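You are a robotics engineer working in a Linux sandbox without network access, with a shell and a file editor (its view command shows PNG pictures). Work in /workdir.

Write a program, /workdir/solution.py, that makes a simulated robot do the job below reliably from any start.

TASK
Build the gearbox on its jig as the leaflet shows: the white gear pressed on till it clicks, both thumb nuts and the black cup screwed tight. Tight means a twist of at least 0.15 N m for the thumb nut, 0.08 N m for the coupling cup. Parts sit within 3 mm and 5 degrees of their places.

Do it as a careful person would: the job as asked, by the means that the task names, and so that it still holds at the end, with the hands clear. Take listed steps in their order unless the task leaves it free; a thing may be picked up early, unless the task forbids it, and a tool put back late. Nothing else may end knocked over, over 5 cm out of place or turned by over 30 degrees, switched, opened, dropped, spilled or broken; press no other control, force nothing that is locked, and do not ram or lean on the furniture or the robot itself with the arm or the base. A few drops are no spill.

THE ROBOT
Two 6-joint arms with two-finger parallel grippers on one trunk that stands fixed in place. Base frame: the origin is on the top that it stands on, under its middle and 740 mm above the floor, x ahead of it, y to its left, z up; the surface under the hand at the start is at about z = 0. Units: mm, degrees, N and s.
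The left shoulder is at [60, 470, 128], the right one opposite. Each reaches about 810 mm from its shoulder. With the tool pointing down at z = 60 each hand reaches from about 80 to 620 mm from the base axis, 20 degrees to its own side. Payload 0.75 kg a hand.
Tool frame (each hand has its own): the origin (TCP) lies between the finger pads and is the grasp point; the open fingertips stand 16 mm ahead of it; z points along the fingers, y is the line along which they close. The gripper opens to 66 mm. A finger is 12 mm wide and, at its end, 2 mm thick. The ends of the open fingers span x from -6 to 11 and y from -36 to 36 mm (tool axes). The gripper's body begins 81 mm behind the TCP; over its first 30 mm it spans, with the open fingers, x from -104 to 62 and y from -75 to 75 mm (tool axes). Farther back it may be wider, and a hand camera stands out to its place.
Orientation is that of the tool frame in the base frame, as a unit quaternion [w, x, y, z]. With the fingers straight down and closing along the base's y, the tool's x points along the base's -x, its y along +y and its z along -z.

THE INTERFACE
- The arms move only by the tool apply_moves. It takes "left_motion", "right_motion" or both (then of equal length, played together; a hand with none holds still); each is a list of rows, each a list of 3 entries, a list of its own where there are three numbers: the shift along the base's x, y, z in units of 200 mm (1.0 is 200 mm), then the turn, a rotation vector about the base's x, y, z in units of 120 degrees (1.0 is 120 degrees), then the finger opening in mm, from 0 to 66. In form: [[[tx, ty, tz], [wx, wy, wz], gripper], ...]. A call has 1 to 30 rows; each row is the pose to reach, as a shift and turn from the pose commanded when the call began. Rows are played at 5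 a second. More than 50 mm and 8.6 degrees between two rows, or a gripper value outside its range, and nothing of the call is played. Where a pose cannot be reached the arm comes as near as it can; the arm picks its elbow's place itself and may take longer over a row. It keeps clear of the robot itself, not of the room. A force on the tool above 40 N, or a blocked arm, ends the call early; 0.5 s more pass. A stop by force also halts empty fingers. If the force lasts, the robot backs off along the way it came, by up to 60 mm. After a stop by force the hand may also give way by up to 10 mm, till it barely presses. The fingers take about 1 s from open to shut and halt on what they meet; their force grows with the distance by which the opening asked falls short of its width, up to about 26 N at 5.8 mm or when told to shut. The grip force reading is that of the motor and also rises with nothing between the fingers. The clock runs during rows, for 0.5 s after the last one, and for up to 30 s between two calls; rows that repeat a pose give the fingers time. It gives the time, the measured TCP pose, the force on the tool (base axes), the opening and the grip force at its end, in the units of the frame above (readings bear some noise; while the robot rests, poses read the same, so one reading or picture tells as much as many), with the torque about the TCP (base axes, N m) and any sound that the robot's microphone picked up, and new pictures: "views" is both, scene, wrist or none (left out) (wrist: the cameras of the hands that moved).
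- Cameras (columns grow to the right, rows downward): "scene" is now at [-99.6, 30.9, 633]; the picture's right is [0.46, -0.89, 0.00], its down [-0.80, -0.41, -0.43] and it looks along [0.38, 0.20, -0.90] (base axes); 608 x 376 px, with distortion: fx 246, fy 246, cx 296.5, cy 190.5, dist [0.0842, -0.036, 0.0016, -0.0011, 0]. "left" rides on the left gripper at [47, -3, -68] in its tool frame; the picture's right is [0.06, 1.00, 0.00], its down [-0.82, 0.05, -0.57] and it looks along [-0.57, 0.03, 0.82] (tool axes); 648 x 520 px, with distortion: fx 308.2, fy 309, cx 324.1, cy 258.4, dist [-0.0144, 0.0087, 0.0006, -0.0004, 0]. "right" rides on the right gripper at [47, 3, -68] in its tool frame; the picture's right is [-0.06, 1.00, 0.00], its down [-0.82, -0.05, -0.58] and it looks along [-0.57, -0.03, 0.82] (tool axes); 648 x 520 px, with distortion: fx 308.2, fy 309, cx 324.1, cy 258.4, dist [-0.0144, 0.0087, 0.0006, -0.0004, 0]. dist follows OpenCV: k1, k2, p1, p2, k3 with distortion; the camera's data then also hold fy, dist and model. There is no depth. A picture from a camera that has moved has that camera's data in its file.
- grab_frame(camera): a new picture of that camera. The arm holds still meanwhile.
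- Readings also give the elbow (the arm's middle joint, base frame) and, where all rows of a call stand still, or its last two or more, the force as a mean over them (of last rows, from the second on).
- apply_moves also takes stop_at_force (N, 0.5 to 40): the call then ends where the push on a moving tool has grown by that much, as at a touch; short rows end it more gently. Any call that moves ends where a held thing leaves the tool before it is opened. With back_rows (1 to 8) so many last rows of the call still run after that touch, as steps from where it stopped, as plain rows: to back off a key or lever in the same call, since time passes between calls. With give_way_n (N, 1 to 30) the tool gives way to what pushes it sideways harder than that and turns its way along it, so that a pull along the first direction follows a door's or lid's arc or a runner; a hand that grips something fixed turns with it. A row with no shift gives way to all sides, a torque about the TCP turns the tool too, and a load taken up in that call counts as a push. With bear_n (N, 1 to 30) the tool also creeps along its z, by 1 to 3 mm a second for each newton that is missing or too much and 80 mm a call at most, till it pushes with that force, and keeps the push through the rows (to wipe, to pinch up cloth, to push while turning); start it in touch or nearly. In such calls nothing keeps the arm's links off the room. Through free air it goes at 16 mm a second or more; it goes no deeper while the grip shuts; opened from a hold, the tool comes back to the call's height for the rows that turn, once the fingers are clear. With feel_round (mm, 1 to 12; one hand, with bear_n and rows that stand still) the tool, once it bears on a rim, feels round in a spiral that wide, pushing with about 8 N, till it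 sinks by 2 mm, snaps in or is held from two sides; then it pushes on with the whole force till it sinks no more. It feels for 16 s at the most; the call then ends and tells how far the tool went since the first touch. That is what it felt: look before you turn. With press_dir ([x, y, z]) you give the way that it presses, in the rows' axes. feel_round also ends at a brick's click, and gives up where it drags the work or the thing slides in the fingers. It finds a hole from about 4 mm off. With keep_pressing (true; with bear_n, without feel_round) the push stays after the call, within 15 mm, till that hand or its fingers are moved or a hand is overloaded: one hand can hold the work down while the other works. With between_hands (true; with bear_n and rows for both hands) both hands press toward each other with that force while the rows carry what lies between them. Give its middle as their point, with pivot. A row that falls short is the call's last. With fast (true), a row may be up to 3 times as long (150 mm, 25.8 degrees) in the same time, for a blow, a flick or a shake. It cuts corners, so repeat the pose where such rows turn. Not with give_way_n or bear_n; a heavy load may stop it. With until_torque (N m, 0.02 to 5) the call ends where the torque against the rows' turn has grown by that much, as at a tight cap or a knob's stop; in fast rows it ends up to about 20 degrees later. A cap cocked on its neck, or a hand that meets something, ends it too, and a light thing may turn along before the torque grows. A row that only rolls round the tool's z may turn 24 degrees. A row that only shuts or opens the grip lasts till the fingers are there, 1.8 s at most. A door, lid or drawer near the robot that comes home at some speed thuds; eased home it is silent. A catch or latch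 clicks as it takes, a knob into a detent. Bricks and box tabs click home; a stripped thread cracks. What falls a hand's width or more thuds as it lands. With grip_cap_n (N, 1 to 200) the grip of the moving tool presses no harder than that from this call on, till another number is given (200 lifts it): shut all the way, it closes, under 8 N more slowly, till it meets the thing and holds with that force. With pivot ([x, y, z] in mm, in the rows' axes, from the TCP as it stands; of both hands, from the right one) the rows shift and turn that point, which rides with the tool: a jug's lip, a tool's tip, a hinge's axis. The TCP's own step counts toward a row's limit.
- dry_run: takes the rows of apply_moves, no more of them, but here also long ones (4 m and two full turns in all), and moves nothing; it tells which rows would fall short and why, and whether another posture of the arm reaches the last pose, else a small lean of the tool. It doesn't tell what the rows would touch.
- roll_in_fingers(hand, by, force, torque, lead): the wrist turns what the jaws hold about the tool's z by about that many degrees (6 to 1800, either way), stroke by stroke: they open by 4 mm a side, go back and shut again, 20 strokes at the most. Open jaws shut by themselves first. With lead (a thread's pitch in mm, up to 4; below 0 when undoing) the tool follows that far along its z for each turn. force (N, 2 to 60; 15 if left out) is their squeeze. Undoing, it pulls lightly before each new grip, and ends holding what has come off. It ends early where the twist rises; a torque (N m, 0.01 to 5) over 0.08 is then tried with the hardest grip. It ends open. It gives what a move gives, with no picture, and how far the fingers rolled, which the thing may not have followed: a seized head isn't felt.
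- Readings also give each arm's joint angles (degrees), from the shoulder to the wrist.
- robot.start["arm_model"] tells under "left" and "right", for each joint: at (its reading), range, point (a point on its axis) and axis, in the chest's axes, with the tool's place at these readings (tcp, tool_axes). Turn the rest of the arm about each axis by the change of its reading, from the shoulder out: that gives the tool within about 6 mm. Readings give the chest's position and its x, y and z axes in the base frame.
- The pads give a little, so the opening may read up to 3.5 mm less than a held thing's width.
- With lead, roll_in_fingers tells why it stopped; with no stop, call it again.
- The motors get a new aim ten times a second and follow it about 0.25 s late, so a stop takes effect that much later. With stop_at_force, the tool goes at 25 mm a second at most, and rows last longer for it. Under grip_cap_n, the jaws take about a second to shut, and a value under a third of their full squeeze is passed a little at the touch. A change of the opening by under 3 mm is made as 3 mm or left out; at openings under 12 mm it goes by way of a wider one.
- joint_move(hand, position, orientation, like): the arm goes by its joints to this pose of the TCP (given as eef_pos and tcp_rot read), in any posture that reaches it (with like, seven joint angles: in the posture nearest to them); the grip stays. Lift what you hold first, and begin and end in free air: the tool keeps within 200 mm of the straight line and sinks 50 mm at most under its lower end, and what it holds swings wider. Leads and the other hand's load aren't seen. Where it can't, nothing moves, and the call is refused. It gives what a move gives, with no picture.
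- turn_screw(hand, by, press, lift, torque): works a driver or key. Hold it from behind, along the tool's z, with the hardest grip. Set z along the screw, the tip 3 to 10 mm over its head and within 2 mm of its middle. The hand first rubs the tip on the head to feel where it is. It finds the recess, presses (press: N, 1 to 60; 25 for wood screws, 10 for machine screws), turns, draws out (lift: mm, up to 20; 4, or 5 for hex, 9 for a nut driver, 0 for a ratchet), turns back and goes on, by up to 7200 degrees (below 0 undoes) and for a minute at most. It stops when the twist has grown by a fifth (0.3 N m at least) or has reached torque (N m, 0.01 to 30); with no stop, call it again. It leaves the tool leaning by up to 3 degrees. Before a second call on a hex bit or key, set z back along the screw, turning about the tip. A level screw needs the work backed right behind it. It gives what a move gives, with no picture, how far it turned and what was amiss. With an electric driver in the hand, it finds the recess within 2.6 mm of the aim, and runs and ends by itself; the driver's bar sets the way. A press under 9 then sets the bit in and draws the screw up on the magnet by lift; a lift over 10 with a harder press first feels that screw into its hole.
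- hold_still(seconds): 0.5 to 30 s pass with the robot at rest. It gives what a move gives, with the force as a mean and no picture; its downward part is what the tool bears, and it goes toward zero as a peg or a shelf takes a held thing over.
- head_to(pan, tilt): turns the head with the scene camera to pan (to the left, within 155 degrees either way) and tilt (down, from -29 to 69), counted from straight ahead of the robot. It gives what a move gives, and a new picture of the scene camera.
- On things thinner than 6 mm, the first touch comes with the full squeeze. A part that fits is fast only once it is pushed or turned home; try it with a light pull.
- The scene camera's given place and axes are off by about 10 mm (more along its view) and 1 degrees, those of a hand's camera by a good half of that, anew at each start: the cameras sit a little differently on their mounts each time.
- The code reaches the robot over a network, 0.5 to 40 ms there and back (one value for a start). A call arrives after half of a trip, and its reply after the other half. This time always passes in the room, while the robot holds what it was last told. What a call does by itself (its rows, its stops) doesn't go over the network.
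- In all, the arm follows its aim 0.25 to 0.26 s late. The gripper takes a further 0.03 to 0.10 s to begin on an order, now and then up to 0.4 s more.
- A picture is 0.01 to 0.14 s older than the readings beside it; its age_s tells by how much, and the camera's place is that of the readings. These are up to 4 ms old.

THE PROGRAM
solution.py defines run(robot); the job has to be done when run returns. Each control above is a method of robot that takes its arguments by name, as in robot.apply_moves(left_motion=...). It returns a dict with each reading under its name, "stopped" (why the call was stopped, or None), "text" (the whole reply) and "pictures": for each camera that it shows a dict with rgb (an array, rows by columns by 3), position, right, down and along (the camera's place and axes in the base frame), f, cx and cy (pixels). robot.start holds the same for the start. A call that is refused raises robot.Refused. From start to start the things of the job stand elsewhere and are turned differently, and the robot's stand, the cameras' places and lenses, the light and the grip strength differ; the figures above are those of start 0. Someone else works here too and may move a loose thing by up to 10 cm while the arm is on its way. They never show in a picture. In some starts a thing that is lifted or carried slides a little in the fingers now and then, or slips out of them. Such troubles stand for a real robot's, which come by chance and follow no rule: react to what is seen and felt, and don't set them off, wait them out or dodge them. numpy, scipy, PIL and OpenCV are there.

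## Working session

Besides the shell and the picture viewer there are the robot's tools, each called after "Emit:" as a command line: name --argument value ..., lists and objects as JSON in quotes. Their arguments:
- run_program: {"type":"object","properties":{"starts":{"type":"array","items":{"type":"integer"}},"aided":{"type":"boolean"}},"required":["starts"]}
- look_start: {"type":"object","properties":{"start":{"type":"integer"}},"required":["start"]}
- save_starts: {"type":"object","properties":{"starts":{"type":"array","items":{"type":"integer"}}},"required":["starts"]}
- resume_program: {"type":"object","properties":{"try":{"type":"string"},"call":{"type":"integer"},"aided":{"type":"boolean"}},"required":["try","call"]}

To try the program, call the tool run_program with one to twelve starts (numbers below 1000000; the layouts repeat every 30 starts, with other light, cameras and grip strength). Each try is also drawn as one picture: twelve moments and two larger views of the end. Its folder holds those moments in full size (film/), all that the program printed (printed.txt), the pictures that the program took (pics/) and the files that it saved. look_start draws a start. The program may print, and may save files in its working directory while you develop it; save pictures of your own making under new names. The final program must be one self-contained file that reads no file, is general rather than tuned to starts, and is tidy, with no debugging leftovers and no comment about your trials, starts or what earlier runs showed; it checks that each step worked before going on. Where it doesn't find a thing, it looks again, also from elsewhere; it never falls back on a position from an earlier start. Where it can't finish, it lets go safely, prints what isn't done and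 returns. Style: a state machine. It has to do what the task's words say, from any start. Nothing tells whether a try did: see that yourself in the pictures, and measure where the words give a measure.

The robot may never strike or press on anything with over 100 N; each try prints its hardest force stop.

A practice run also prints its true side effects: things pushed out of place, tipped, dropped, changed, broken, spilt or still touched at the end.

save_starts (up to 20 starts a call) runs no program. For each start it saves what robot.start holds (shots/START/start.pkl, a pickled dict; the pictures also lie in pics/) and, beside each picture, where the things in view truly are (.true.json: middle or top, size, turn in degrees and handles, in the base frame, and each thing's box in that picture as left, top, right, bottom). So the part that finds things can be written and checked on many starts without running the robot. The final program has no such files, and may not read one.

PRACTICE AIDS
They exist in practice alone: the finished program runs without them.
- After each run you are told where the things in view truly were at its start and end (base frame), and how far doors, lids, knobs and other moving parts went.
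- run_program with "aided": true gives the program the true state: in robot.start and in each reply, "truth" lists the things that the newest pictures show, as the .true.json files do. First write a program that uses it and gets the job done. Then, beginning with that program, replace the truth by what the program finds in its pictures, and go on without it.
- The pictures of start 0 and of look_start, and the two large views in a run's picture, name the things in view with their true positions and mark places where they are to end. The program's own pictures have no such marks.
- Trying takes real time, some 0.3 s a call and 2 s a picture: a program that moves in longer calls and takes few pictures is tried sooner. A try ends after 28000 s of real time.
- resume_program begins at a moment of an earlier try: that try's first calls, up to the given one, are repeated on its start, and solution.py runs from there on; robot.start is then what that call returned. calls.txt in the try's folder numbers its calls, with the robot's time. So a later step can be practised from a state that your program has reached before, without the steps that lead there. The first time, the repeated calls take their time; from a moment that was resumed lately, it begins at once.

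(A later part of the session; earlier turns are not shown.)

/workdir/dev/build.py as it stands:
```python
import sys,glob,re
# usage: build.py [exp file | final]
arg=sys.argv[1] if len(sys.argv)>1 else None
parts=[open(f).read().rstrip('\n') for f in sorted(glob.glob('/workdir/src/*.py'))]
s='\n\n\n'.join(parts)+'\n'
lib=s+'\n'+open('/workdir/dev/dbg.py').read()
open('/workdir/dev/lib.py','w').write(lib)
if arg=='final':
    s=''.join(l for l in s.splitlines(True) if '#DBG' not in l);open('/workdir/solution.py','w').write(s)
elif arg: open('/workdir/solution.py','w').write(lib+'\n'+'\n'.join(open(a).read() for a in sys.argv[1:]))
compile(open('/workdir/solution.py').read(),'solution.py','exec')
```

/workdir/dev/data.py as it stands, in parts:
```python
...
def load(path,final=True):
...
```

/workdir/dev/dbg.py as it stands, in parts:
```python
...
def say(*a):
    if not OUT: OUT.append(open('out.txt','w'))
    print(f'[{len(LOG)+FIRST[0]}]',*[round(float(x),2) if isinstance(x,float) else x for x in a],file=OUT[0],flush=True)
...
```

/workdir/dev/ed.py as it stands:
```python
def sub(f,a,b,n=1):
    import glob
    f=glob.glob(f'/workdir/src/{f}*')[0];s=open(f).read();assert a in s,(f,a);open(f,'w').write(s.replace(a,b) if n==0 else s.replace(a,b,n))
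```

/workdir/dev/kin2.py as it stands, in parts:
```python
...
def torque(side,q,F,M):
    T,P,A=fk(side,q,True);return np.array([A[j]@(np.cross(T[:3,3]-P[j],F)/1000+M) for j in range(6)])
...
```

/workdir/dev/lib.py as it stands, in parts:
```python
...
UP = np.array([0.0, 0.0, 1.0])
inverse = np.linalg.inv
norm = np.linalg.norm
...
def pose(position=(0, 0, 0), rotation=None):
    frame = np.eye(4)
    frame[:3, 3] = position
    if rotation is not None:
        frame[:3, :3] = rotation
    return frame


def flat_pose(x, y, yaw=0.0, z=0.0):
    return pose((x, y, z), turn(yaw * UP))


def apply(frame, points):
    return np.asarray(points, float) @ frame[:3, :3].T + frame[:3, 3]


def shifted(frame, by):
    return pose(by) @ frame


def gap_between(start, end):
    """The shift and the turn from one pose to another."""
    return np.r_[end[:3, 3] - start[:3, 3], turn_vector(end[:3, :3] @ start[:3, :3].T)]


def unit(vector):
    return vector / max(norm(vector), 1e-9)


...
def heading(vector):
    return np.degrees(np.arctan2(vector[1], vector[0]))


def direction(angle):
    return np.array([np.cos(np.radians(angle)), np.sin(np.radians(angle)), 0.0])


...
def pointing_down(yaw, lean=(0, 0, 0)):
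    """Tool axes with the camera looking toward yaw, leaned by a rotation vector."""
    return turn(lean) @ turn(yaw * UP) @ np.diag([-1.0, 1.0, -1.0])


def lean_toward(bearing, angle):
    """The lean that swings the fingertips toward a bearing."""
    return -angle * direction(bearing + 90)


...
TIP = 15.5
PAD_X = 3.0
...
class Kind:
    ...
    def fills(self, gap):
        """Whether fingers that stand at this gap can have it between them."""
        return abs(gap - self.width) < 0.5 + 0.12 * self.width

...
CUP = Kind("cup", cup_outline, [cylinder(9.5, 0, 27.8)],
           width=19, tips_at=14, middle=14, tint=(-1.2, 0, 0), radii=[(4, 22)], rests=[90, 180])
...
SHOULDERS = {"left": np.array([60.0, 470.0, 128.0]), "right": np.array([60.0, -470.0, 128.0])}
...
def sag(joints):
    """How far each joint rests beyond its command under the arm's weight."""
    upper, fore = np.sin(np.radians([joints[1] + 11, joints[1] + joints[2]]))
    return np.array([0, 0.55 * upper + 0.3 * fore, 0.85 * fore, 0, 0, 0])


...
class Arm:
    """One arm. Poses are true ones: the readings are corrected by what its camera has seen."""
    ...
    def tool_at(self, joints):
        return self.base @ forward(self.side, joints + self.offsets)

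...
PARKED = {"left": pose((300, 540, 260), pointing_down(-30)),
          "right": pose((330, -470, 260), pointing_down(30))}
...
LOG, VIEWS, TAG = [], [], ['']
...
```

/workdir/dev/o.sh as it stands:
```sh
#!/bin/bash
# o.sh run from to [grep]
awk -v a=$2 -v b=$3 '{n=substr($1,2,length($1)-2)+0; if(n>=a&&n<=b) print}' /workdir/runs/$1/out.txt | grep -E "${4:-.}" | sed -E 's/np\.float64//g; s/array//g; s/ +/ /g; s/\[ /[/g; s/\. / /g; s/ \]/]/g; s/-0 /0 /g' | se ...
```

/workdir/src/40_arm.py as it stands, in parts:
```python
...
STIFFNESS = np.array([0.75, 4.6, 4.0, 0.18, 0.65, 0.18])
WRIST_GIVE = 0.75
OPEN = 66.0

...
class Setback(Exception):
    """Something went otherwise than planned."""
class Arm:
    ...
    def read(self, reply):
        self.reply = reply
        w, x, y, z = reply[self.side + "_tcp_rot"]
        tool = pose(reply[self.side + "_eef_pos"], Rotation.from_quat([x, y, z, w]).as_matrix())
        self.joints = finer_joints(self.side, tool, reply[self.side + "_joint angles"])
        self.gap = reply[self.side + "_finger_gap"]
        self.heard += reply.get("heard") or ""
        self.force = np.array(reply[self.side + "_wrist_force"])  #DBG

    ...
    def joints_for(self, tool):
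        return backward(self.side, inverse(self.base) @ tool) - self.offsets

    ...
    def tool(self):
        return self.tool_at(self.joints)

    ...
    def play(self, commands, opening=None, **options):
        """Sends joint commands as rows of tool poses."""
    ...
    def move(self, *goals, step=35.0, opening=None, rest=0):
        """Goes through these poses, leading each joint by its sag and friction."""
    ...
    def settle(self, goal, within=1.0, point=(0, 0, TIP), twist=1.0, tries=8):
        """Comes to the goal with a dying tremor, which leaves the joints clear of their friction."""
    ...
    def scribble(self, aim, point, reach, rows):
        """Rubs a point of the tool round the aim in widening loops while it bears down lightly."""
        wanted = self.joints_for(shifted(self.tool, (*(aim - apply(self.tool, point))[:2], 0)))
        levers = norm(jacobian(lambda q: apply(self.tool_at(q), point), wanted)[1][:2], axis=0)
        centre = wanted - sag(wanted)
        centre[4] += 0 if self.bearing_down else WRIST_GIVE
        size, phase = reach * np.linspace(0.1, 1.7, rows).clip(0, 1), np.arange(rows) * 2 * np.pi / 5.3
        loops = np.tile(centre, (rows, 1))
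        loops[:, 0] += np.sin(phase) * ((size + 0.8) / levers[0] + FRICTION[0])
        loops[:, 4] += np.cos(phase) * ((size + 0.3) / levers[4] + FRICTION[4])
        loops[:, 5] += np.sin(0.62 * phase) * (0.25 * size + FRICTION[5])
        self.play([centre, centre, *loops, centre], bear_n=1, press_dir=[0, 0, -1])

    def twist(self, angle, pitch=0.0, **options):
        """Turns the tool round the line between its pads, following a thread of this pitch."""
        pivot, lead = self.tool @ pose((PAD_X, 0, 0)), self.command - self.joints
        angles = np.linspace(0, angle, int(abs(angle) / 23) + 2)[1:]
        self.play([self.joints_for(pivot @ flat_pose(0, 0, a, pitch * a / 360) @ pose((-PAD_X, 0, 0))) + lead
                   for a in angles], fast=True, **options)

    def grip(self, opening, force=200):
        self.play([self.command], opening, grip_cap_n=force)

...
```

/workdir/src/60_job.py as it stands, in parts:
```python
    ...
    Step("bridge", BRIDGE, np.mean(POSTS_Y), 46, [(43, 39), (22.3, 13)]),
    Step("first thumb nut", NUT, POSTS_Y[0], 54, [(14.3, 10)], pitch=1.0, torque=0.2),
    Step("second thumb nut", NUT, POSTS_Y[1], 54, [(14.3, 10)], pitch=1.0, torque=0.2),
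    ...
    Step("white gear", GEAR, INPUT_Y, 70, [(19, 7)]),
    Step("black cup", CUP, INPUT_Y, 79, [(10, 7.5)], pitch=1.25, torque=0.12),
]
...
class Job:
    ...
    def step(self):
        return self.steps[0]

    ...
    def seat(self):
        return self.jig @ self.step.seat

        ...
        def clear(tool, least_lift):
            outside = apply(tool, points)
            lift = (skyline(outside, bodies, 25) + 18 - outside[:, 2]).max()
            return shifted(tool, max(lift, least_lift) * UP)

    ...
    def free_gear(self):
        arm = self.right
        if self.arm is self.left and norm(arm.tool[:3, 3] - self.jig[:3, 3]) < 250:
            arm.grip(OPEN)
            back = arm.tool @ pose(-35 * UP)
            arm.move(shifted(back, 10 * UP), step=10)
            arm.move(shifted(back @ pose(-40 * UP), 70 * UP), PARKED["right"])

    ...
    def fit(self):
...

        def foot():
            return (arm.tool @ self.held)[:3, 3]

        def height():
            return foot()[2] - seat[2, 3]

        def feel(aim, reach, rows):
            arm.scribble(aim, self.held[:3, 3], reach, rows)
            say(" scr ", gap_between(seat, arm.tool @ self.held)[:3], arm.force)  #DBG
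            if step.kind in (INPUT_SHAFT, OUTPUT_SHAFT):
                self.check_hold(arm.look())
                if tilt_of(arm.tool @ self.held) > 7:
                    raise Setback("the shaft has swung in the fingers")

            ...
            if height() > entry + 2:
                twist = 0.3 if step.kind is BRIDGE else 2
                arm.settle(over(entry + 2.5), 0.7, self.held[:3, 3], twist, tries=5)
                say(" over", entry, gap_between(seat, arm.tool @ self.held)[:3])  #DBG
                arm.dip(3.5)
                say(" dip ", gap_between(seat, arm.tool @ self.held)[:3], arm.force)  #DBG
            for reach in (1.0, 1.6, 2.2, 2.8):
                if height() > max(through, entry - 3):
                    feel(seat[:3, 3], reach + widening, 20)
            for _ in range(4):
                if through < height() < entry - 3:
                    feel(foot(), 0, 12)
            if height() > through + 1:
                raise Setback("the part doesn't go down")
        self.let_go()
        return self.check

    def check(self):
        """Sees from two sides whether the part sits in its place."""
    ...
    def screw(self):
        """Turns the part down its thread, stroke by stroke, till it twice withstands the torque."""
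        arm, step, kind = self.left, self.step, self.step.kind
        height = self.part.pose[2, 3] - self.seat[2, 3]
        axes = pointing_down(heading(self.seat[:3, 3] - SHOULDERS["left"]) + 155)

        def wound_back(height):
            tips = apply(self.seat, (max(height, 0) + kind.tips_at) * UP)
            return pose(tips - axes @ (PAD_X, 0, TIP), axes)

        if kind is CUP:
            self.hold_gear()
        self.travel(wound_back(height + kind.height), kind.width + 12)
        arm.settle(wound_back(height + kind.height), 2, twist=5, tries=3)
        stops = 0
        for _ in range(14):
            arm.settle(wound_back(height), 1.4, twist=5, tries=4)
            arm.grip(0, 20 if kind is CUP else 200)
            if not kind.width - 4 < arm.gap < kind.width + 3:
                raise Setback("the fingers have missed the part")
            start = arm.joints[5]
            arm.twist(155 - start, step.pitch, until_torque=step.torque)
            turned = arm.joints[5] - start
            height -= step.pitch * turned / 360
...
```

View /workdir/v/a.png

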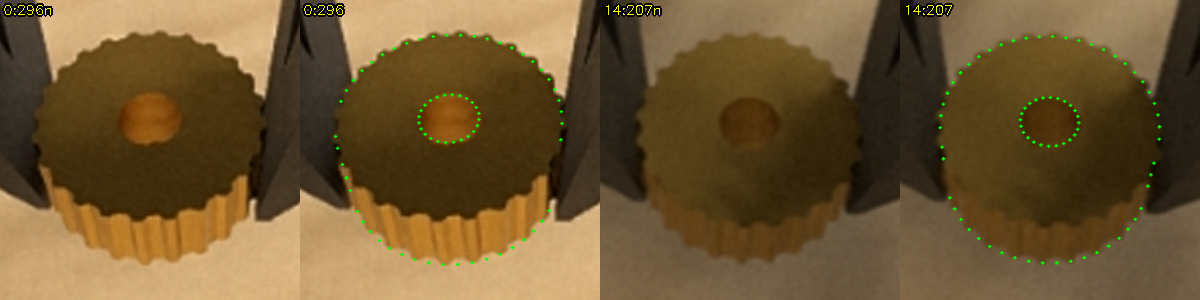

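```bash
cd /workdir && python - <<'E'
import sys;sys.path.insert(0,'dev')
from ed import sub
sub('40','WRIST_GIVE = 0.75','WRIST_GIVE = 0.8')
sub('40','centre[4] += 0 if self.bearing_down else WRIST_GIVE','centre[4] += WRIST_GIVE * (0.5 if self.bearing_down else 1)')
s=open('src/40_arm.py').read();a=s.index('    def twist(');b=s.index('    def grip(')
s=s[:a]+'''    def twist(self, angle, pitch=0.0, fast=False, **options):
        """Turns the tool round the line between its pads, following a thread of this pitch."""
        pivot, lead = pose((PAD_X, 0, 0)), self.command - self.joints
        angles = np.linspace(0, angle, int(abs(angle) / (23 if fast else 8.2)) + 2)[1:31]
        tools = [self.tool @ pivot @ flat_pose(0, 0, angle, pitch * angle / 360) @ inverse(pivot)
                 for angle in angles]
        self.play([self.joints_for(tool) + lead for tool in tools], fast=fast, **options)

    def tighten(self, torque, steps):
        """Twists on in small steps, and tells whether what it grips withstands this torque."""
        for _ in range(steps):
            self.twist(3)
            TORQUES.append((self.joints[5], self.torque))  #DBG
            if self.torque > torque + TORQUE_DOUBT:
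                return True
        return False

'''+s[b:];open('src/40_arm.py','w').write(s)
sub('40','OPEN = 66.0','TORQUE_DOUBT = 0.1\nOPEN = 66.0')
sub('40','''        self.heard += reply''','''        self.torque = -tool[:3, 2] @ reply[self.side + "_moment"]
        self.heard += reply''')
s=open('src/60_job.py').read();a=s.index('        stops = 0\n');b=s.index('        return self.check\n\n    def recover')
s=s[:a]+'''        self.fastened, resisted = False, False
        for _ in range(16):
            arm.settle(wound_back(height), 1.4, twist=5, tries=4)
            arm.grip(0, 20 if kind is CUP and not resisted else 200)
            if not kind.fills(arm.gap):
                raise Setback("the fingers have missed the part")
            near = resisted or height < 1.6 * step.pitch
            self.fastened = near and arm.tighten(step.torque, 8 if resisted else 3)
            if near: say(" proof", self.fastened, torques())  #DBG
            if not self.fastened:
                start = arm.joints[5]  #DBG
                arm.twist(140 - arm.joints[5], step.pitch, not near, until_torque=step.torque)
                height -= step.pitch * (arm.joints[5] + 155) / 360
                resisted = bool(arm.reply["stopped"])
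                say(" stroke", arm.joints[5] - start, height, arm.gap, apply(inverse(self.seat) @ arm.tool, (PAD_X, 0, TIP)), arm.torque, arm.force, resisted, arm.heard, arm.reply["right_finger_gap"])  #DBG
                if resisted:
                    arm.tighten(step.torque, 8)
                    say(" tight", torques())  #DBG
            arm.grip(kind.width + 7)
            if self.fastened:
                break
            arm.twist(-155 - arm.joints[5], fast=True)
        arm.move(shifted(arm.tool, 45 * UP), step=8)
        self.free_gear()
'''+s[b:];open('src/60_job.py','w').write(s)
sub('60','''till it twice withstands the torque."""''','''till it withstands the torque."""''')
sub('60','pitch=1.0, torque=0.2','pitch=1.0, torque=0.18',0)
sub('60','pitch=1.25, torque=0.12','pitch=1.25, torque=0.09')
sub('60','''        def feel(aim, reach, rows):
            arm.scribble(aim, self.held[:3, 3], reach, rows)''','''        def feel(reach, rows):
            arm.scribble(seat[:3, 3], self.held[:3, 3], reach, rows)''')
sub('60','feel(seat[:3, 3], reach + widening, 20)','feel(reach + widening, 20)')
sub('60','feel(foot(), 0, 12)','feel(0, 12)')
sub('60','''        def foot():
            return (arm.tool @ self.held)[:3, 3]

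        def height():
            return foot()[2] - seat[2, 3]
''','''        def height():
            return (arm.tool @ self.held - seat)[2, 3]
''')
open('dev/dbg.py','a').write('''TORQUES=[]
def torques():
    s=' '.join(f'{q-TORQUES[0][0]:.0f}:{100*t:.0f}' for q,t in TORQUES);TORQUES.clear();return s
''')
E
grep -h " hold " runs/029_start*/out.txt | tr -s ' ' | cut -c1-130; cat dev/fake.py | head -70
```

```text
[579] hold 0 [ 0.32 0.3 -1.19 0.1 0.13 -0.15] [65.41 57.56 51.11 79.51 16.16 93.6 ] 40.2
[566] hold 0 [-0.19 0.62 -0.86 -0.18 -0.25 -0.05] [63.68 55.81 54.03 88.72 15.09 88.11] 40.9
[669] hold 0 [-0.56 -0.6 -0.73 -0.2 0.14 0.21] [ 57.57 40.66 84.57 110.8 29.85 53.82] 40.3
[557] hold 4 [-0.16 1.18 3.81 0.5 -0.23 0.06] [ 68.62 68.79 27.38 23.72 11.92 157.92] 38.4
[589] hold 4 [ 4.76 -3.72 -10.91 -1.5 -0.79 -0.01] [ 68.2 69.21 28.25 22.62 12.32 157.72] 41.1
[645] hold 0 [ 0.37 -0.5 0.65 0.04 -0.18 -0.02] [ 58.4 40.47 85.03 112.32 27.74 53.81] 40.2
[652] hold 0 [ 0.39 1.27 0.49 0.15 -0.24 0.1 ] [60.61 48.56 68.91 99.1 24.64 71.1 ] 40.2
[693] hold 0 [ 0.19 -0.24 -0.62 -0.08 -0.04 -0.23] [ 62.14 37.88 90.19 115.68 29.49 46.6 ] 40.6
[555] hold 0 [-0.15 -0.87 -1.57 -0.15 0.22 0.11] [65.12 56.4 53. 85.15 15.52 89.25] 40.8
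[547] hold 0 [-0.55 0.25 -0.89 -0.27 0.22 0.03] [63.79 56.3 52.79 84.13 16.36 92.85] 40.6
[647] hold 0 [-0.59 -0.35 -1.49 -0.28 0.18 0.04] [63.2 55.12 54.93 91.78 15.78 85.4 ] 40.2
[705] hold 0 [ 0.55 -0.6 -0.85 -0.42 0.24 -0.22] [63.17 55.08 54.75 90.5 15.59 86.81] 40.2
[766] hold 0 [ 1.22 0.34 0.39 0.06 0.04 -0.09] [63.11 55.3 54.45 92.08 15.75 85.11] 40.7
[811] hold 0 [-0.1 -0.15 -1.42 -0.07 0.6 -0.2 ] [63.18 55.21 54.82 92.3 15.73 85.39] 40.2
import sys;sys.path.insert(0,'/workdir/dev')
import lib,os
from layouts import *
os.makedirs(f'/tmp/f{sys.argv[1]}',exist_ok=True);os.chdir(f'/tmp/f{sys.argv[1]}')
BY={v:k for k,v in NAMES.items()}
class Fake:
    class Refused(Exception): pass
    def __init__(s,i):
        s.start=pickle.load(open(f'/workdir/shots/{i}/start.pkl','rb'));s.start.pop('truth',None);s.cmd={};s.gap={'left':66,'right':66};s.t=0;s.worst={};s.q={}
        for side in s.gap: a=Arm(s,side);s.cmd[side]=forward(side,a.command)
    def apply_moves(s,left_motion=None,right_motion=None,**o):
        side='left' if left_motion else 'right';rows=left_motion or right_motion;T0=prev=s.cmd[side];job=s.job;assert len(rows)<=30
        for sh,w,g in rows:
            T=pose(T0[:3,3]+200*np.array(sh),turn(120*np.array(w))@T0[:3,:3]);d=gap_between(prev,T);k=3 if o.get('fast') else 1
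            assert norm(d[:3])<50*k and norm(d[3:])<8.6*k and 0<=g<=66,(d,g,TAG);prev=T;q=backward(side,T)
            m=min(69.9-q[1],177-q[2],q[2]-12,125-q[4],q[4]-7,174-abs(q[5]),110-abs(q[3]))
            if m<0: s.worst[side,TAG[0],'joint']=q.round()
            if job.surveyed:
                pts=apply(forward(side,q+sag(q)),hand_points(g));c=distances(pts,ROBOT_BODIES+s.walls).min()
                if c<3: s.worst[side,TAG[0],'room']=min(round(c),s.worst.get((side,TAG[0],'room'),9))
        if 'bear_n' in o: T=shifted(T,-4*UP)
        s.cmd[side]=T;s.gap[side]=g or (job.step.kind.width if side==job.arm.side and 'screw' not in TAG[0] or side=='left' else 39);s.t+=len(rows)*.2+.5
        r=dict(stopped='torque grew' if 'until_torque' in o else None,text='',time=s.t,pictures=s.start['pictures'],left_moment=[0,0,0])
        if 'until_torque' in o:
            s.n=getattr(s,'n',0)+1
            if s.n%2==0: s.cmd[side]=T0
        for sd in s.gap:
            q=backward(sd,s.cmd[sd]);q=q+sag(q+sag(q));T=forward(sd,q);x,y,z,w=Rotation.from_matrix(T[:3,:3]).as_quat()
            r.update({sd+'_eef_pos':T[:3,3],sd+'_tcp_rot':[w,x,y,z],sd+'_joint angles':np.insert(q*np.where(MIRRORED&(sd=='left'),-1,1),2,0),sd+'_finger_gap':s.gap[sd],sd+'_wrist_force':[0,0,0]})
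        return r
class F:
    def __init__(s,p): s.pose,s.support,s.share,s.x=p,.9,1,np.zeros(1)
for i in (map(int,sys.argv[1:])):
    T=layout(i);sh=[t for t in T if t['name']=='input shaft'][0]['centre'];J=pose((sh[0]-75,sh[1]-225,0))
    parts=[Part(KINDS[t['name']],KINDS[t['name']].resting(np.array(t['centre']),t['yaw']+90,33*(t['tilt']>9),t['foot_top_z'][0]*(t['tilt']<9))) for t in T if t['name'] in KINDS]
    if len(parts)<12: parts.append(Part(SPACER,pose((508,-45,0))))
    class Cal:
        def __init__(s,a,j): s.jig,s.sights,s.fingers,s.misses,s.x=J,[1]*5,1,abs,0
        add_fingers=add_sight=add_jig=lambda s,v:True
    lib.Calibration=Cal;lib.find_jig=lambda v:F(J);lib.Fit=lambda *a:F(J);lib.fit_part=lambda v,k,g,*a,**kw:F(g);lib.find_parts=lambda k,*a,**kw:[p for p in parts if p.kind is k]
    LOG.clear();VIEWS.clear();OUT.clear();rb=Fake(i);START[0]=rb.start;job=rb.job=Job(rb);t0=time.time()
    rb.walls=[(flat_pose(*t['centre'][:2],t['yaw']+90),[Solid(np.vstack([grid((-96,96),(-210,210),[0]),grid((38,96),(-210,210),[265])]))]) for t in T if 'leaflet' in t['name']]
    op=job.left.bear
    def bear(*a,**k): op(*a,**k);job.left.heard="snap"
    job.left.bear=bear
    import io,contextlib;b=io.StringIO()
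    with contextlib.redirect_stdout(b): job.run()
    L=open('out.txt').read().splitlines();rel=[(L[k-1].split('set_down ')[1].rsplit(' ',1)[0]) for k,l in enumerate(L) if ' down ' in l and 'set_down' in L[k-1]]
    print(i,len(LOG),int(rb.t),int(time.time()-t0),b.getvalue().replace('The gearbox is built.\n','ok')[-200:],rel,rb.worst,flush=True)
```

```bash
cd /workdir && python - <<'E'
import sys;sys.path.insert(0,'dev')
from data import *
d=pickle.load(open('runs/029_start14/log.pkl','rb'))
print(d['right'][1],[ (j['range']) for j in d['start']['arm_model']['right']['joints']] if 'joints' in d['start']['arm_model']['right'] else d['start']['arm_model']['right'].keys())
for k in list(range(547,557))+list(range(579,589)):
    e=d['log'][k];print(k+1,e['side'][0],e['cmd'].round(1),(e['q']-e['cmd']).round(1),(apply(e['tool'],(4,0,TIP))-d['jig'][:3,3]).round(1),e['reply']['right_wrist_force'],e['reply']['right_finger_gap'])
E
dev/o.sh 029_start14 540 592 '!!|jig'
```

```text
[ 0.   -0.24  0.55 -2.32  2.06 -0.61] dict_keys(['at', 'range', 'point', 'axis', 'slides', 'tcp', 'tool_axes'])
[541] jig [-0.15 0.21 -0.08 0.03 0.05 0.07] 0.96 0.52
[543] jig [0.1 0.69 -0.47 0.09 -0.14 0.21] 0.92 0.45
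[548] jig [-0.33 -0.35 1.04 0.08 -0.01 0.07] 0.84 0.5
[564] !! ['stopped in row 11 right hand: the held thing left the tool; the commanded pose is now the measured one']
[572] jig [-0.24 -0.41 -0.09 -0.02 0.01 -0.01] 0.93 0.43
[574] jig [0.18 0.63 -0.47 0.12 -0.12 0.11] 0.92 0.44
[579] jig [-0.35 0.05 1.09 0.13 -0.03 0.06] 0.89 0.49Traceback (most recent call last):
  File "<stdin>", line 6, in <module>
KeyError: 'jig'
```

```bash
cd /workdir && python - <<'E'
import sys;sys.path.insert(0,'dev')
from data import *
d=pickle.load(open('runs/029_start14/log.pkl','rb'))
print(d['start']['arm_model']['right']['range'])
for k in list(range(548,564))+list(range(579,596)):
    e=d['log'][k];r=e['reply']
    if e['side']=='right': print(k+1,e['cmd'].round(1),(e['q']-e['cmd']).round(1)[:5],(apply(e['tool'],(4,0,TIP))-d['cal'][0][:3,3]).round(),np.round(r['right_wrist_force']),r['right_finger_gap'])
    else: print(k+1,r['right_eef_pos'],np.round(r['right_wrist_force']),r['right_finger_gap'])
E
```

```text
[[-175.0, 175.0], [-104.0, 70.0], [0.0, 0.0], [2.0, 178.0], [-175.0, 175.0], [-105.0, 126.0], [-175.0, 175.0]]
549 [ 66.9  59.6  43.3  63.8   9.5 115.9] [ 0.2  0.4  2.3  8.7 -0.8] [-9. -3. 79.] [-0. -1.  3.] 66.0
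550 [ 66.9  59.6  43.3  63.8   9.5 115.9] [-0.   0.8  0.7 -1.6  0.1] [-5. -3. 79.] [-4. -6.  6.] 66.0
551 [ 68.3  64.8  33.2  33.6   9.7 147.7] [ 0.1  1.3  0.5 -1.9  0. ] [-3. 12. 72.] [ 8.  8. -5.] 66.0
552 [ 68.3  64.8  33.2  33.6   9.7 147.7] [-0.1  1.3  0.6 -0.3 -0.1] [-1. 11. 72.] [11.  9. -7.] 66.0
553 [ 68.6  67.8  27.1  23.6  12.  158.1] [ 0.   0.6 -0.2 -0.6  0.5] [-1. 19. 86.] [-3. -1.  2.] 66.0
554 [ 68.6  67.8  27.1  23.6  12.  158.1] [ 0.   1.   1.7  2.3 -0.2] [-3. 17. 69.] [ 9. 10. -5.] 66.0
555 [ 68.6  67.8  27.1  23.6  12.  158.1] [-0.   1.   1.5  0.8 -0.5] [-1. 17. 71.] [ 6.  6. -4.] 66.0
556 [ 68.6  67.8  27.1  23.6  12.  158.1] [-0.   0.8  0.9 -0.8  0.4] [-1. 17. 75.] [ -9. -10.   2.] 66.0
557 [ 68.6  67.8  27.2  23.2  12.2 158.4] [ 0.   1.   0.2  0.5 -0.2] [-1. 19. 81.] [11. 10.  0.] 38.4
558 [332.3, 271.3, 90.1] [8. 7. 0.] 38.4
559 [332.1, 271.2, 91.0] [-4. -7.  3.] 37.9
560 [332.1, 271.3, 91.3] [-0. -3.  2.] 37.9
561 [332.0, 271.3, 91.4] [-0. -3.  2.] 37.7
562 [332.0, 271.7, 95.5] [ 2. -3.  3.] 37.1
563 [331.8, 271.8, 95.5] [ 2. -2.  3.] 37.1
564 [331.6, 272.0, 96.2] [ 4.  4. -1.] 20.2
580 [ 66.9  59.6  43.1  63.3   9.5 116.4] [ 0.5 -0.2  1.1  1.1 -0.3] [-11.   0.  93.] [-1. -2.  3.] 65.6
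581 [ 66.9  59.6  43.1  63.3   9.5 116.4] [ 0.   1.1  0.4 -0.3  0.1] [-6. -2. 80.] [ 2.  2. -3.] 65.6
582 [ 68.3  65.   32.9  33.1   9.8 148.1] [0.1 0.7 0.5 0.4 0.4] [-4. 13. 81.] [ 0. -1.  2.] 65.6
583 [ 68.3  65.   32.9  33.1   9.8 148.1] [-0.   1.1  1.8  1.6 -0.6] [-3. 11. 67.] [-4. -3.  0.] 65.6
584 [ 68.6  68.   26.8  23.2  12.1 158.4] [-0.   0.9  0.1 -2.4  0.4] [ 1. 18. 80.] [-4. -5.  3.] 65.6
585 [ 68.6  68.   26.8  23.2  12.1 158.4] [ 0.1  0.9  0.  -1.5  0.4] [-1. 19. 81.] [-16. -17.   6.] 65.6
586 [ 68.6  68.   26.8  23.2  12.1 158.4] [-0.   1.1 -0.   0.8  0.5] [-2. 19. 80.] [-2. -2.  3.] 65.6
587 [ 68.6  68.   26.8  23.2  12.1 158.4] [ 0.   1.1  0.9  0.7 -0.4] [-1. 18. 73.] [-11. -12.   5.] 65.6
588 [ 68.6  68.   26.8  23.2  12.1 158.4] [ 0.   1.3  1.  -0.8 -0. ] [-1. 17. 70.] [10. 12. -5.] 65.6
589 [ 68.6  68.2  26.8  22.8  12.1 158.8] [-0.4  1.   1.4 -0.2  0.2] [ 4. 14. 65.] [-4. -8. -2.] 41.1
590 [337.3, 267.1, 75.6] [-2. -6. -2.] 41.0
591 [337.3, 267.1, 75.6] [-2. -6. -2.] 41.0
592 [337.3, 267.1, 75.6] [-2. -6. -2.] 40.8
593 [337.4, 267.3, 75.8] [12.  8. -3.] 40.0
594 [337.5, 267.2, 75.8] [14. 12. -6.] 40.0
595 [337.8, 266.3, 75.7] [-15. -21.   3.] 38.4
596 [337.8, 266.3, 75.7] [-14. -21.   2.] 38.4
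```

```bash
cd /workdir && cat > dev/e30.py <<'E'
def run(robot):
    START[0]=robot.start
    arm=Arm(robot,'right');left=Arm(robot,'left');left.move(PARKED['left'])
    def show(t): say(t,arm.reply['time'],(arm.joints-arm.command).round(2),arm.tool[:3,3].round(1),arm.force)
    def at(q): return arm.tool_at(np.array(q)+sag(q))
    A=at([66.9,59.6,43.3,63.8,9.5,115.9]);B=at([68.6,67.8,27.1,23.6,12.,158.1])
    arm.move(shifted(arm.tool,60*UP),shifted(A@pose(-60*UP),110*UP));arm.move(A,step=10);show('A')
    for k in range(3): arm.play([arm.command]);show(' rest')
    arm.move(B,step=4);show('B');say(B[:3,3])
    for k in range(6): arm.play([arm.command]);show(' rest')
    for j in range(2):
        arm.settle(B,tries=1);show('settled')
        for k in range(6): arm.play([arm.command]);show(' rest')
    arm.play([arm.command]*25);show('long')
    for k in range(3): arm.play([arm.command]);show(' rest')
    arm.move(A,step=10);arm.move(shifted(A@pose(-60*UP),110*UP))
E
python dev/build.py dev/e30.py
```

```text
(no output)
```

Emit:
run_program --starts '[14]' --aided true

```text
start 14: the program ran to its end; ended at 45 s after 34 calls; force stops 0; side effects: none; picture: runs/030_start14/film.png
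truly, at the start (base frame, mm): sealed bearing middle [461.0, 210.0, 4.0], turned -131.0 degrees; sealed bearing middle [474.0, 285.0, 4.0], turned -90.0 degrees; sealed bearing middle [327.0, 578.0, 4.0], turned -62.0 degrees; sealed bearing middle [448.0, 361.0, 4.0], turned -34.0 degrees; input shaft middle [410.0, 495.0, 43.0], turned -90.0 degrees; geared output shaft middle [244.0, 468.0, 29.0], turned -138.0 degrees; bearing bridge middle [326.0, 121.0, 6.0], turned 11.0 degrees; gear spacer middle [176.0, 215.0, 4.0], turned 129.0 degrees; thumb nut middle [299.0, -74.0, 7.0], turned 93.0 degrees; thumb nut middle [364.0, 2.0, 7.0], turned 161.0 degrees; drive gear middle [327.0, 424.0, 5.0], turned 137.0 degrees; coupling cup middle [314.0, 49.0, 14.0], turned -44.0 degrees; car leaflet middle [626.0, -420.0, 133.0], turned -90.0 degrees; yellow-ringed slick tyre middle [425.0, -256.0, 24.0], turned -90.0 degrees; engine cowl middle [335.0, -260.0, 18.0], turned -90.0 degrees; red-ringed slick tyre middle [425.0, -180.0, 24.0], turned -90.0 degrees
truly, at the end (base frame, mm): sealed bearing middle [461.0, 210.0, 4.0], turned -131.0 degrees; sealed bearing middle [474.0, 285.0, 4.0], turned -90.0 degrees; sealed bearing middle [327.0, 578.0, 4.0], turned -62.0 degrees; sealed bearing middle [448.0, 361.0, 4.0], turned -34.0 degrees; input shaft middle [410.0, 495.0, 43.0], turned -90.0 degrees; geared output shaft middle [244.0, 468.0, 29.0], turned -138.0 degrees; bearing bridge middle [325.0, 118.0, 6.0], turned 12.0 degrees; gear spacer middle [176.0, 215.0, 4.0], turned 129.0 degrees; thumb nut middle [299.0, -74.0, 7.0], turned 93.0 degrees; thumb nut middle [364.0, 2.0, 7.0], turned 161.0 degrees; drive gear middle [327.0, 424.0, 5.0], turned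 137.0 degrees; coupling cup middle [314.0, 49.0, 14.0], turned -44.0 degrees; gearbox leaflet middle [619.0, 270.0, 133.0], turned -90.0 degrees; shim tin middle [125.0, 727.0, 9.0], turned -82.0 degrees; spares box right back ear middle [241.0, 807.0, 2.0], turned to 0.0 degrees (shut 90.0, open 0.0); spares box right lid wing middle [332.0, 817.0, 2.0], turned to 0.0 degrees (shut 90.0, open 0.0)
truly, parts that move: spares box right back ear turns from 90 (shut) to 0 (open) degrees: 0 at the start, 0 to 0 on the way, 0 at the end; spares box right lid wing turns from 90 (shut) to 0 (open) degrees: 0 at the start, 0 to 0 on the way, 0 at the end; spares box right side turns from 90 (shut) to 0 (open) degrees: 0 at the start, 0 to 0 on the way, 0 at the end
```

```bash
cd /workdir && dev/o.sh 030_start14 0 99
```

```text
[4] A 11.8 [-0.04 0.04 1.99 4.41 -0.45 -4.38] [333 247.4 85.3] [-6.3 -8.4 11.2]
[5] rest 12.6 [-0.04 0.09 1.89 4.3 -0.48 -4.3] [333.1 247.6 85.4] [-7 -9 9.4]
[6] rest 13.3 [-0.03 0.11 1.85 4.3 -0.48 -4.29] [333.1 247.7 85.5] [-5.7 -8.4 10.2]
[7] rest 14.0 [-0.01 0.12 1.84 4.31 -0.54 -4.28] [333 247.7 85.5] [-5.5 -8.6 10.7]
[8] B 16.3 [-0.24 -0.54 3.01 3.13 -1.4 -3.28] [333 269.2 88.4] [-12.2 -13.4 7.3]
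[8] [332.35 270.51 87.2]
[9] rest 17.1 [-0.21 -0.52 2.97 2.33 -1.41 -2.56] [333 269.2 88.3] [-10.3 -12.1 7.6]
[10] rest 17.8 [-0.2 -0.51 2.94 2.33 -1.38 -2.56] [332.9 269.2 88.3] [-10.4 -12.2 7.5]
[11] rest 18.5 [-0.2 -0.5 2.94 2.33 -1.42 -2.58] [332.9 269.3 88.3] [-8.9 -11.6 7.2]
[12] rest 19.2 [-0.19 -0.48 2.91 2.33 -1.44 -2.58] [332.9 269.3 88.3] [-8.9 -10.8 7.9]
[13] rest 20.0 [-0.19 -0.49 2.92 2.29 -1.46 -2.61] [332.9 269.3 88.4] [-9 -11.3 6.9]
[14] rest 20.7 [-0.19 -0.48 2.9 2.29 -1.46 -2.61] [332.9 269.4 88.4] [-9 -9.9 7]
[15] settled 22.8 [0 0.73 1.06 0.48 -0.21 -0.5] [332.1 270.4 89.5] [-3.4 -3.5 4.8]
[16] rest 23.5 [0.01 0.74 1.09 0.48 -0.28 -0.5] [332.1 270.4 89.3] [-3.2 -2.9 4.8]
[17] rest 24.3 [0.01 0.75 1.09 0.48 -0.28 -0.5] [332.1 270.4 89.2] [-3.7 -2 4.2]
[18] rest 25.0 [0.01 0.75 1.09 0.48 -0.28 -0.5] [332.1 270.4 89.2] [-4.2 -2.6 4.3]
[19] rest 25.7 [0.01 0.76 1.06 0.49 -0.28 -0.5] [332.1 270.4 89.2] [-2.7 -2.4 4.6]
[20] rest 26.4 [0.01 0.76 1.06 0.49 -0.28 -0.5] [332.1 270.4 89.2] [-2.7 -1.7 4.4]
[21] rest 27.2 [0.01 0.75 1.06 0.49 -0.28 -0.5] [332.1 270.4 89.3] [-3.2 -2.2 4.3]
[22] settled 29.3 [0.04 0.79 0.94 -0.18 -0.08 0.18] [330.7 270.8 87.4] [-4.4 -5 3.5]
[23] rest 30.0 [0.04 0.79 0.94 -0.18 -0.08 0.18] [330.7 270.8 87.4] [2 1.7 1.8]
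[24] rest 30.7 [0.04 0.79 0.94 -0.25 -0.08 0.21] [330.7 270.8 87.4] [1.7 0.5 2.5]
[25] rest 31.5 [0.04 0.79 0.94 -0.25 -0.08 0.21] [330.7 270.8 87.4] [1.6 0.8 2.5]
[26] rest 32.2 [0.04 0.79 0.94 -0.25 -0.08 0.21] [330.7 270.8 87.4] [0.7 1.6 3]
[27] rest 32.9 [0.04 0.79 0.94 -0.25 -0.08 0.21] [330.7 270.8 87.4] [1.4 0.1 2.7]
[28] rest 33.6 [0.04 0.79 0.94 -0.25 -0.08 0.21] [330.7 270.8 87.4] [0.9 -0.1 2]
[29] long 39.1 [0.04 0.79 0.94 -0.25 -0.08 0.21] [330.7 270.8 87.4] [0.3 -0.3 2.6]
[30] rest 39.9 [0.04 0.79 0.94 -0.25 -0.08 0.21] [330.7 270.8 87.4] [1.1 0.9 3.1]
[31] rest 40.6 [0.04 0.79 0.94 -0.25 -0.08 0.21] [330.7 270.8 87.4] [1.2 -0.2 2.7]
[32] rest 41.3 [0.04 0.8 0.93 -0.24 -0.09 0.21] [330.7 270.8 87.4] [0.9 1.5 2.7]
```

```bash
cd /workdir && cat > dev/e30.py <<'E'
def run(robot):
    START[0]=robot.start
    arm=Arm(robot,'right');left=Arm(robot,'left');left.move(PARKED['left'])
    arm.offsets=np.array([0,-0.24,0.55,-2.32,2.06,-0.61])
    arm.move(shifted(arm.tool,60*UP))
    for gy in (289,294,283):
      gear=np.array([338,gy,76.]);stretch=(gear-SHOULDERS['right'])[:2]
      def toward(short, pitch=70):
            bearing = heading(stretch) + np.interp(norm(stretch) - short, (720, 800), (20, 4))
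            axes = pointing_down(bearing + 180, lean_toward(bearing, pitch))
            return pose(gear - short * direction(bearing) - axes @ (4, 0, TIP), axes)
      for variant in ('old','move','68'):
        arm.move(shifted(toward(80, 60), 90 * UP));arm.move(shifted(toward(40), 25 * UP), step=10);n=len(LOG)
        arm.settle(shifted(toward(25), 3 * UP), 2, tries=3)
        short = next((mm for mm in range(12) if arm.joints_for(toward(mm))[1] < (67.5 if variant=='68' else 69)), 12);goal=toward(short)
        if variant=='old':
            arm.settle(toward(short + 6), 2, tries=2);arm.settle(goal, 1.5, tries=5)
        else:
            arm.move(goal,step=4,rest=2)
        arm.play([arm.command]*5);arm.play([arm.command]*3)
        say(gy,variant,short,[(round(float(-gap_between(goal,e['tool'])[:2]@unit(stretch))),round(float(e['tool'][2,3]-goal[2,3]))) for e in LOG[n:]],arm.joints.round(1))
        arm.move(shifted(toward(40), 25 * UP), step=10)
E
python dev/build.py dev/e30.py
```

```text
(no output)
```

Emit:
run_program --starts '[14]' --aided true

```text
start 14: the program ran to its end; ended at 168 s after 86 calls; force stops 0; side effects: none; picture: runs/031_start14/film.png
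truly, at the start (base frame, mm): sealed bearing middle [461.0, 210.0, 4.0], turned -131.0 degrees; sealed bearing middle [474.0, 285.0, 4.0], turned -90.0 degrees; sealed bearing middle [327.0, 578.0, 4.0], turned -62.0 degrees; sealed bearing middle [448.0, 361.0, 4.0], turned -34.0 degrees; input shaft middle [410.0, 495.0, 43.0], turned -90.0 degrees; geared output shaft middle [244.0, 468.0, 29.0], turned -138.0 degrees; bearing bridge middle [326.0, 121.0, 6.0], turned 11.0 degrees; gear spacer middle [176.0, 215.0, 4.0], turned 129.0 degrees; thumb nut middle [299.0, -74.0, 7.0], turned 93.0 degrees; thumb nut middle [364.0, 2.0, 7.0], turned 161.0 degrees; drive gear middle [327.0, 424.0, 5.0], turned 137.0 degrees; coupling cup middle [314.0, 49.0, 14.0], turned -44.0 degrees; car leaflet middle [626.0, -420.0, 133.0], turned -90.0 degrees; yellow-ringed slick tyre middle [425.0, -256.0, 24.0], turned -90.0 degrees; engine cowl middle [335.0, -260.0, 18.0], turned -90.0 degrees; red-ringed slick tyre middle [425.0, -180.0, 24.0], turned -90.0 degrees
truly, at the end (base frame, mm): sealed bearing middle [461.0, 210.0, 4.0], turned -131.0 degrees; sealed bearing middle [474.0, 285.0, 4.0], turned -90.0 degrees; sealed bearing middle [327.0, 578.0, 4.0], turned -62.0 degrees; sealed bearing middle [448.0, 361.0, 4.0], turned -34.0 degrees; input shaft middle [410.0, 495.0, 43.0], turned -90.0 degrees; geared output shaft middle [244.0, 468.0, 29.0], turned -138.0 degrees; bearing bridge middle [324.0, 142.0, 6.0], turned 14.0 degrees; gear spacer middle [176.0, 215.0, 4.0], turned 129.0 degrees; thumb nut middle [299.0, -74.0, 7.0], turned 93.0 degrees; thumb nut middle [364.0, 2.0, 7.0], turned 161.0 degrees; drive gear middle [327.0, 424.0, 5.0], turned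 137.0 degrees; coupling cup middle [314.0, 49.0, 14.0], turned -44.0 degrees; gearbox leaflet middle [619.0, 270.0, 133.0], turned -90.0 degrees; shim tin middle [125.0, 727.0, 9.0], turned -82.0 degrees; spares box right back ear middle [241.0, 807.0, 2.0], turned to 0.0 degrees (shut 90.0, open 0.0); spares box right lid wing middle [332.0, 817.0, 2.0], turned to 0.0 degrees (shut 90.0, open 0.0)
truly, parts that move: spares box right back ear turns from 90 (shut) to 0 (open) degrees: 0 at the start, 0 to 0 on the way, 0 at the end; spares box right lid wing turns from 90 (shut) to 0 (open) degrees: 0 at the start, 0 to 0 on the way, 0 at the end; spares box right side turns from 90 (shut) to 0 (open) degrees: 0 at the start, 0 to 0 on the way, 0 at the end
```

```bash
cd /workdir && cat runs/031_start14/out.txt | cut -c1-200
```

```text
[12] 289 old 7 [(18, 5), (18, 1), (5, 2), (0, 3), (0, 2), (0, 1), (0, 1), (0, 1)] [ 68.5  68.4  28.4  22.7  11.9 158.8]
[21] 289 move 7 [(17, 1), (17, 2), (17, 2), (1, 1), (1, 1), (1, 1)] [ 68.1  67.9  29.4  25.5  11.5 156.1]
[29] 289 68 9 [(17, 0), (15, 1), (1, 1), (1, 1), (1, 1)] [ 68.2  66.9  31.3  27.9  10.8 153.3]
[41] 294 old 11 [(14, 1), (13, 2), (5, 2), (5, 2), (0, 3), (1, 1), (0, 1), (1, 1), (0, 1)] [ 68.6  68.8  27.6  22.3  12.5 159.4]
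[50] 294 move 11 [(13, 0), (14, 1), (13, 7), (0, 1), (0, 1), (0, 1)] [ 68.5  68.9  27.3  21.8  12.4 159.9]
[57] 294 68 12 [(15, 4), (0, 1), (0, 1), (0, 1)] [ 68.3  68.6  28.2  24.7  11.9 157.3]
[68] 283 old 1 [(22, 0), (26, -2), (23, 2), (5, 3), (6, 1), (1, 1), (1, 1), (1, 1)] [ 68.5  68.1  28.9  22.   11.8 159.8]
[77] 283 move 1 [(24, 1), (23, 1), (23, 1), (1, 2), (1, 2), (1, 2)] [ 68.2  68.2  28.5  25.1  12.2 156.5]
[85] 283 68 4 [(21, 5), (20, 2), (1, 1), (1, 1), (1, 1)] [ 68.2  66.6  32.   28.9  10.5 152.4]
```

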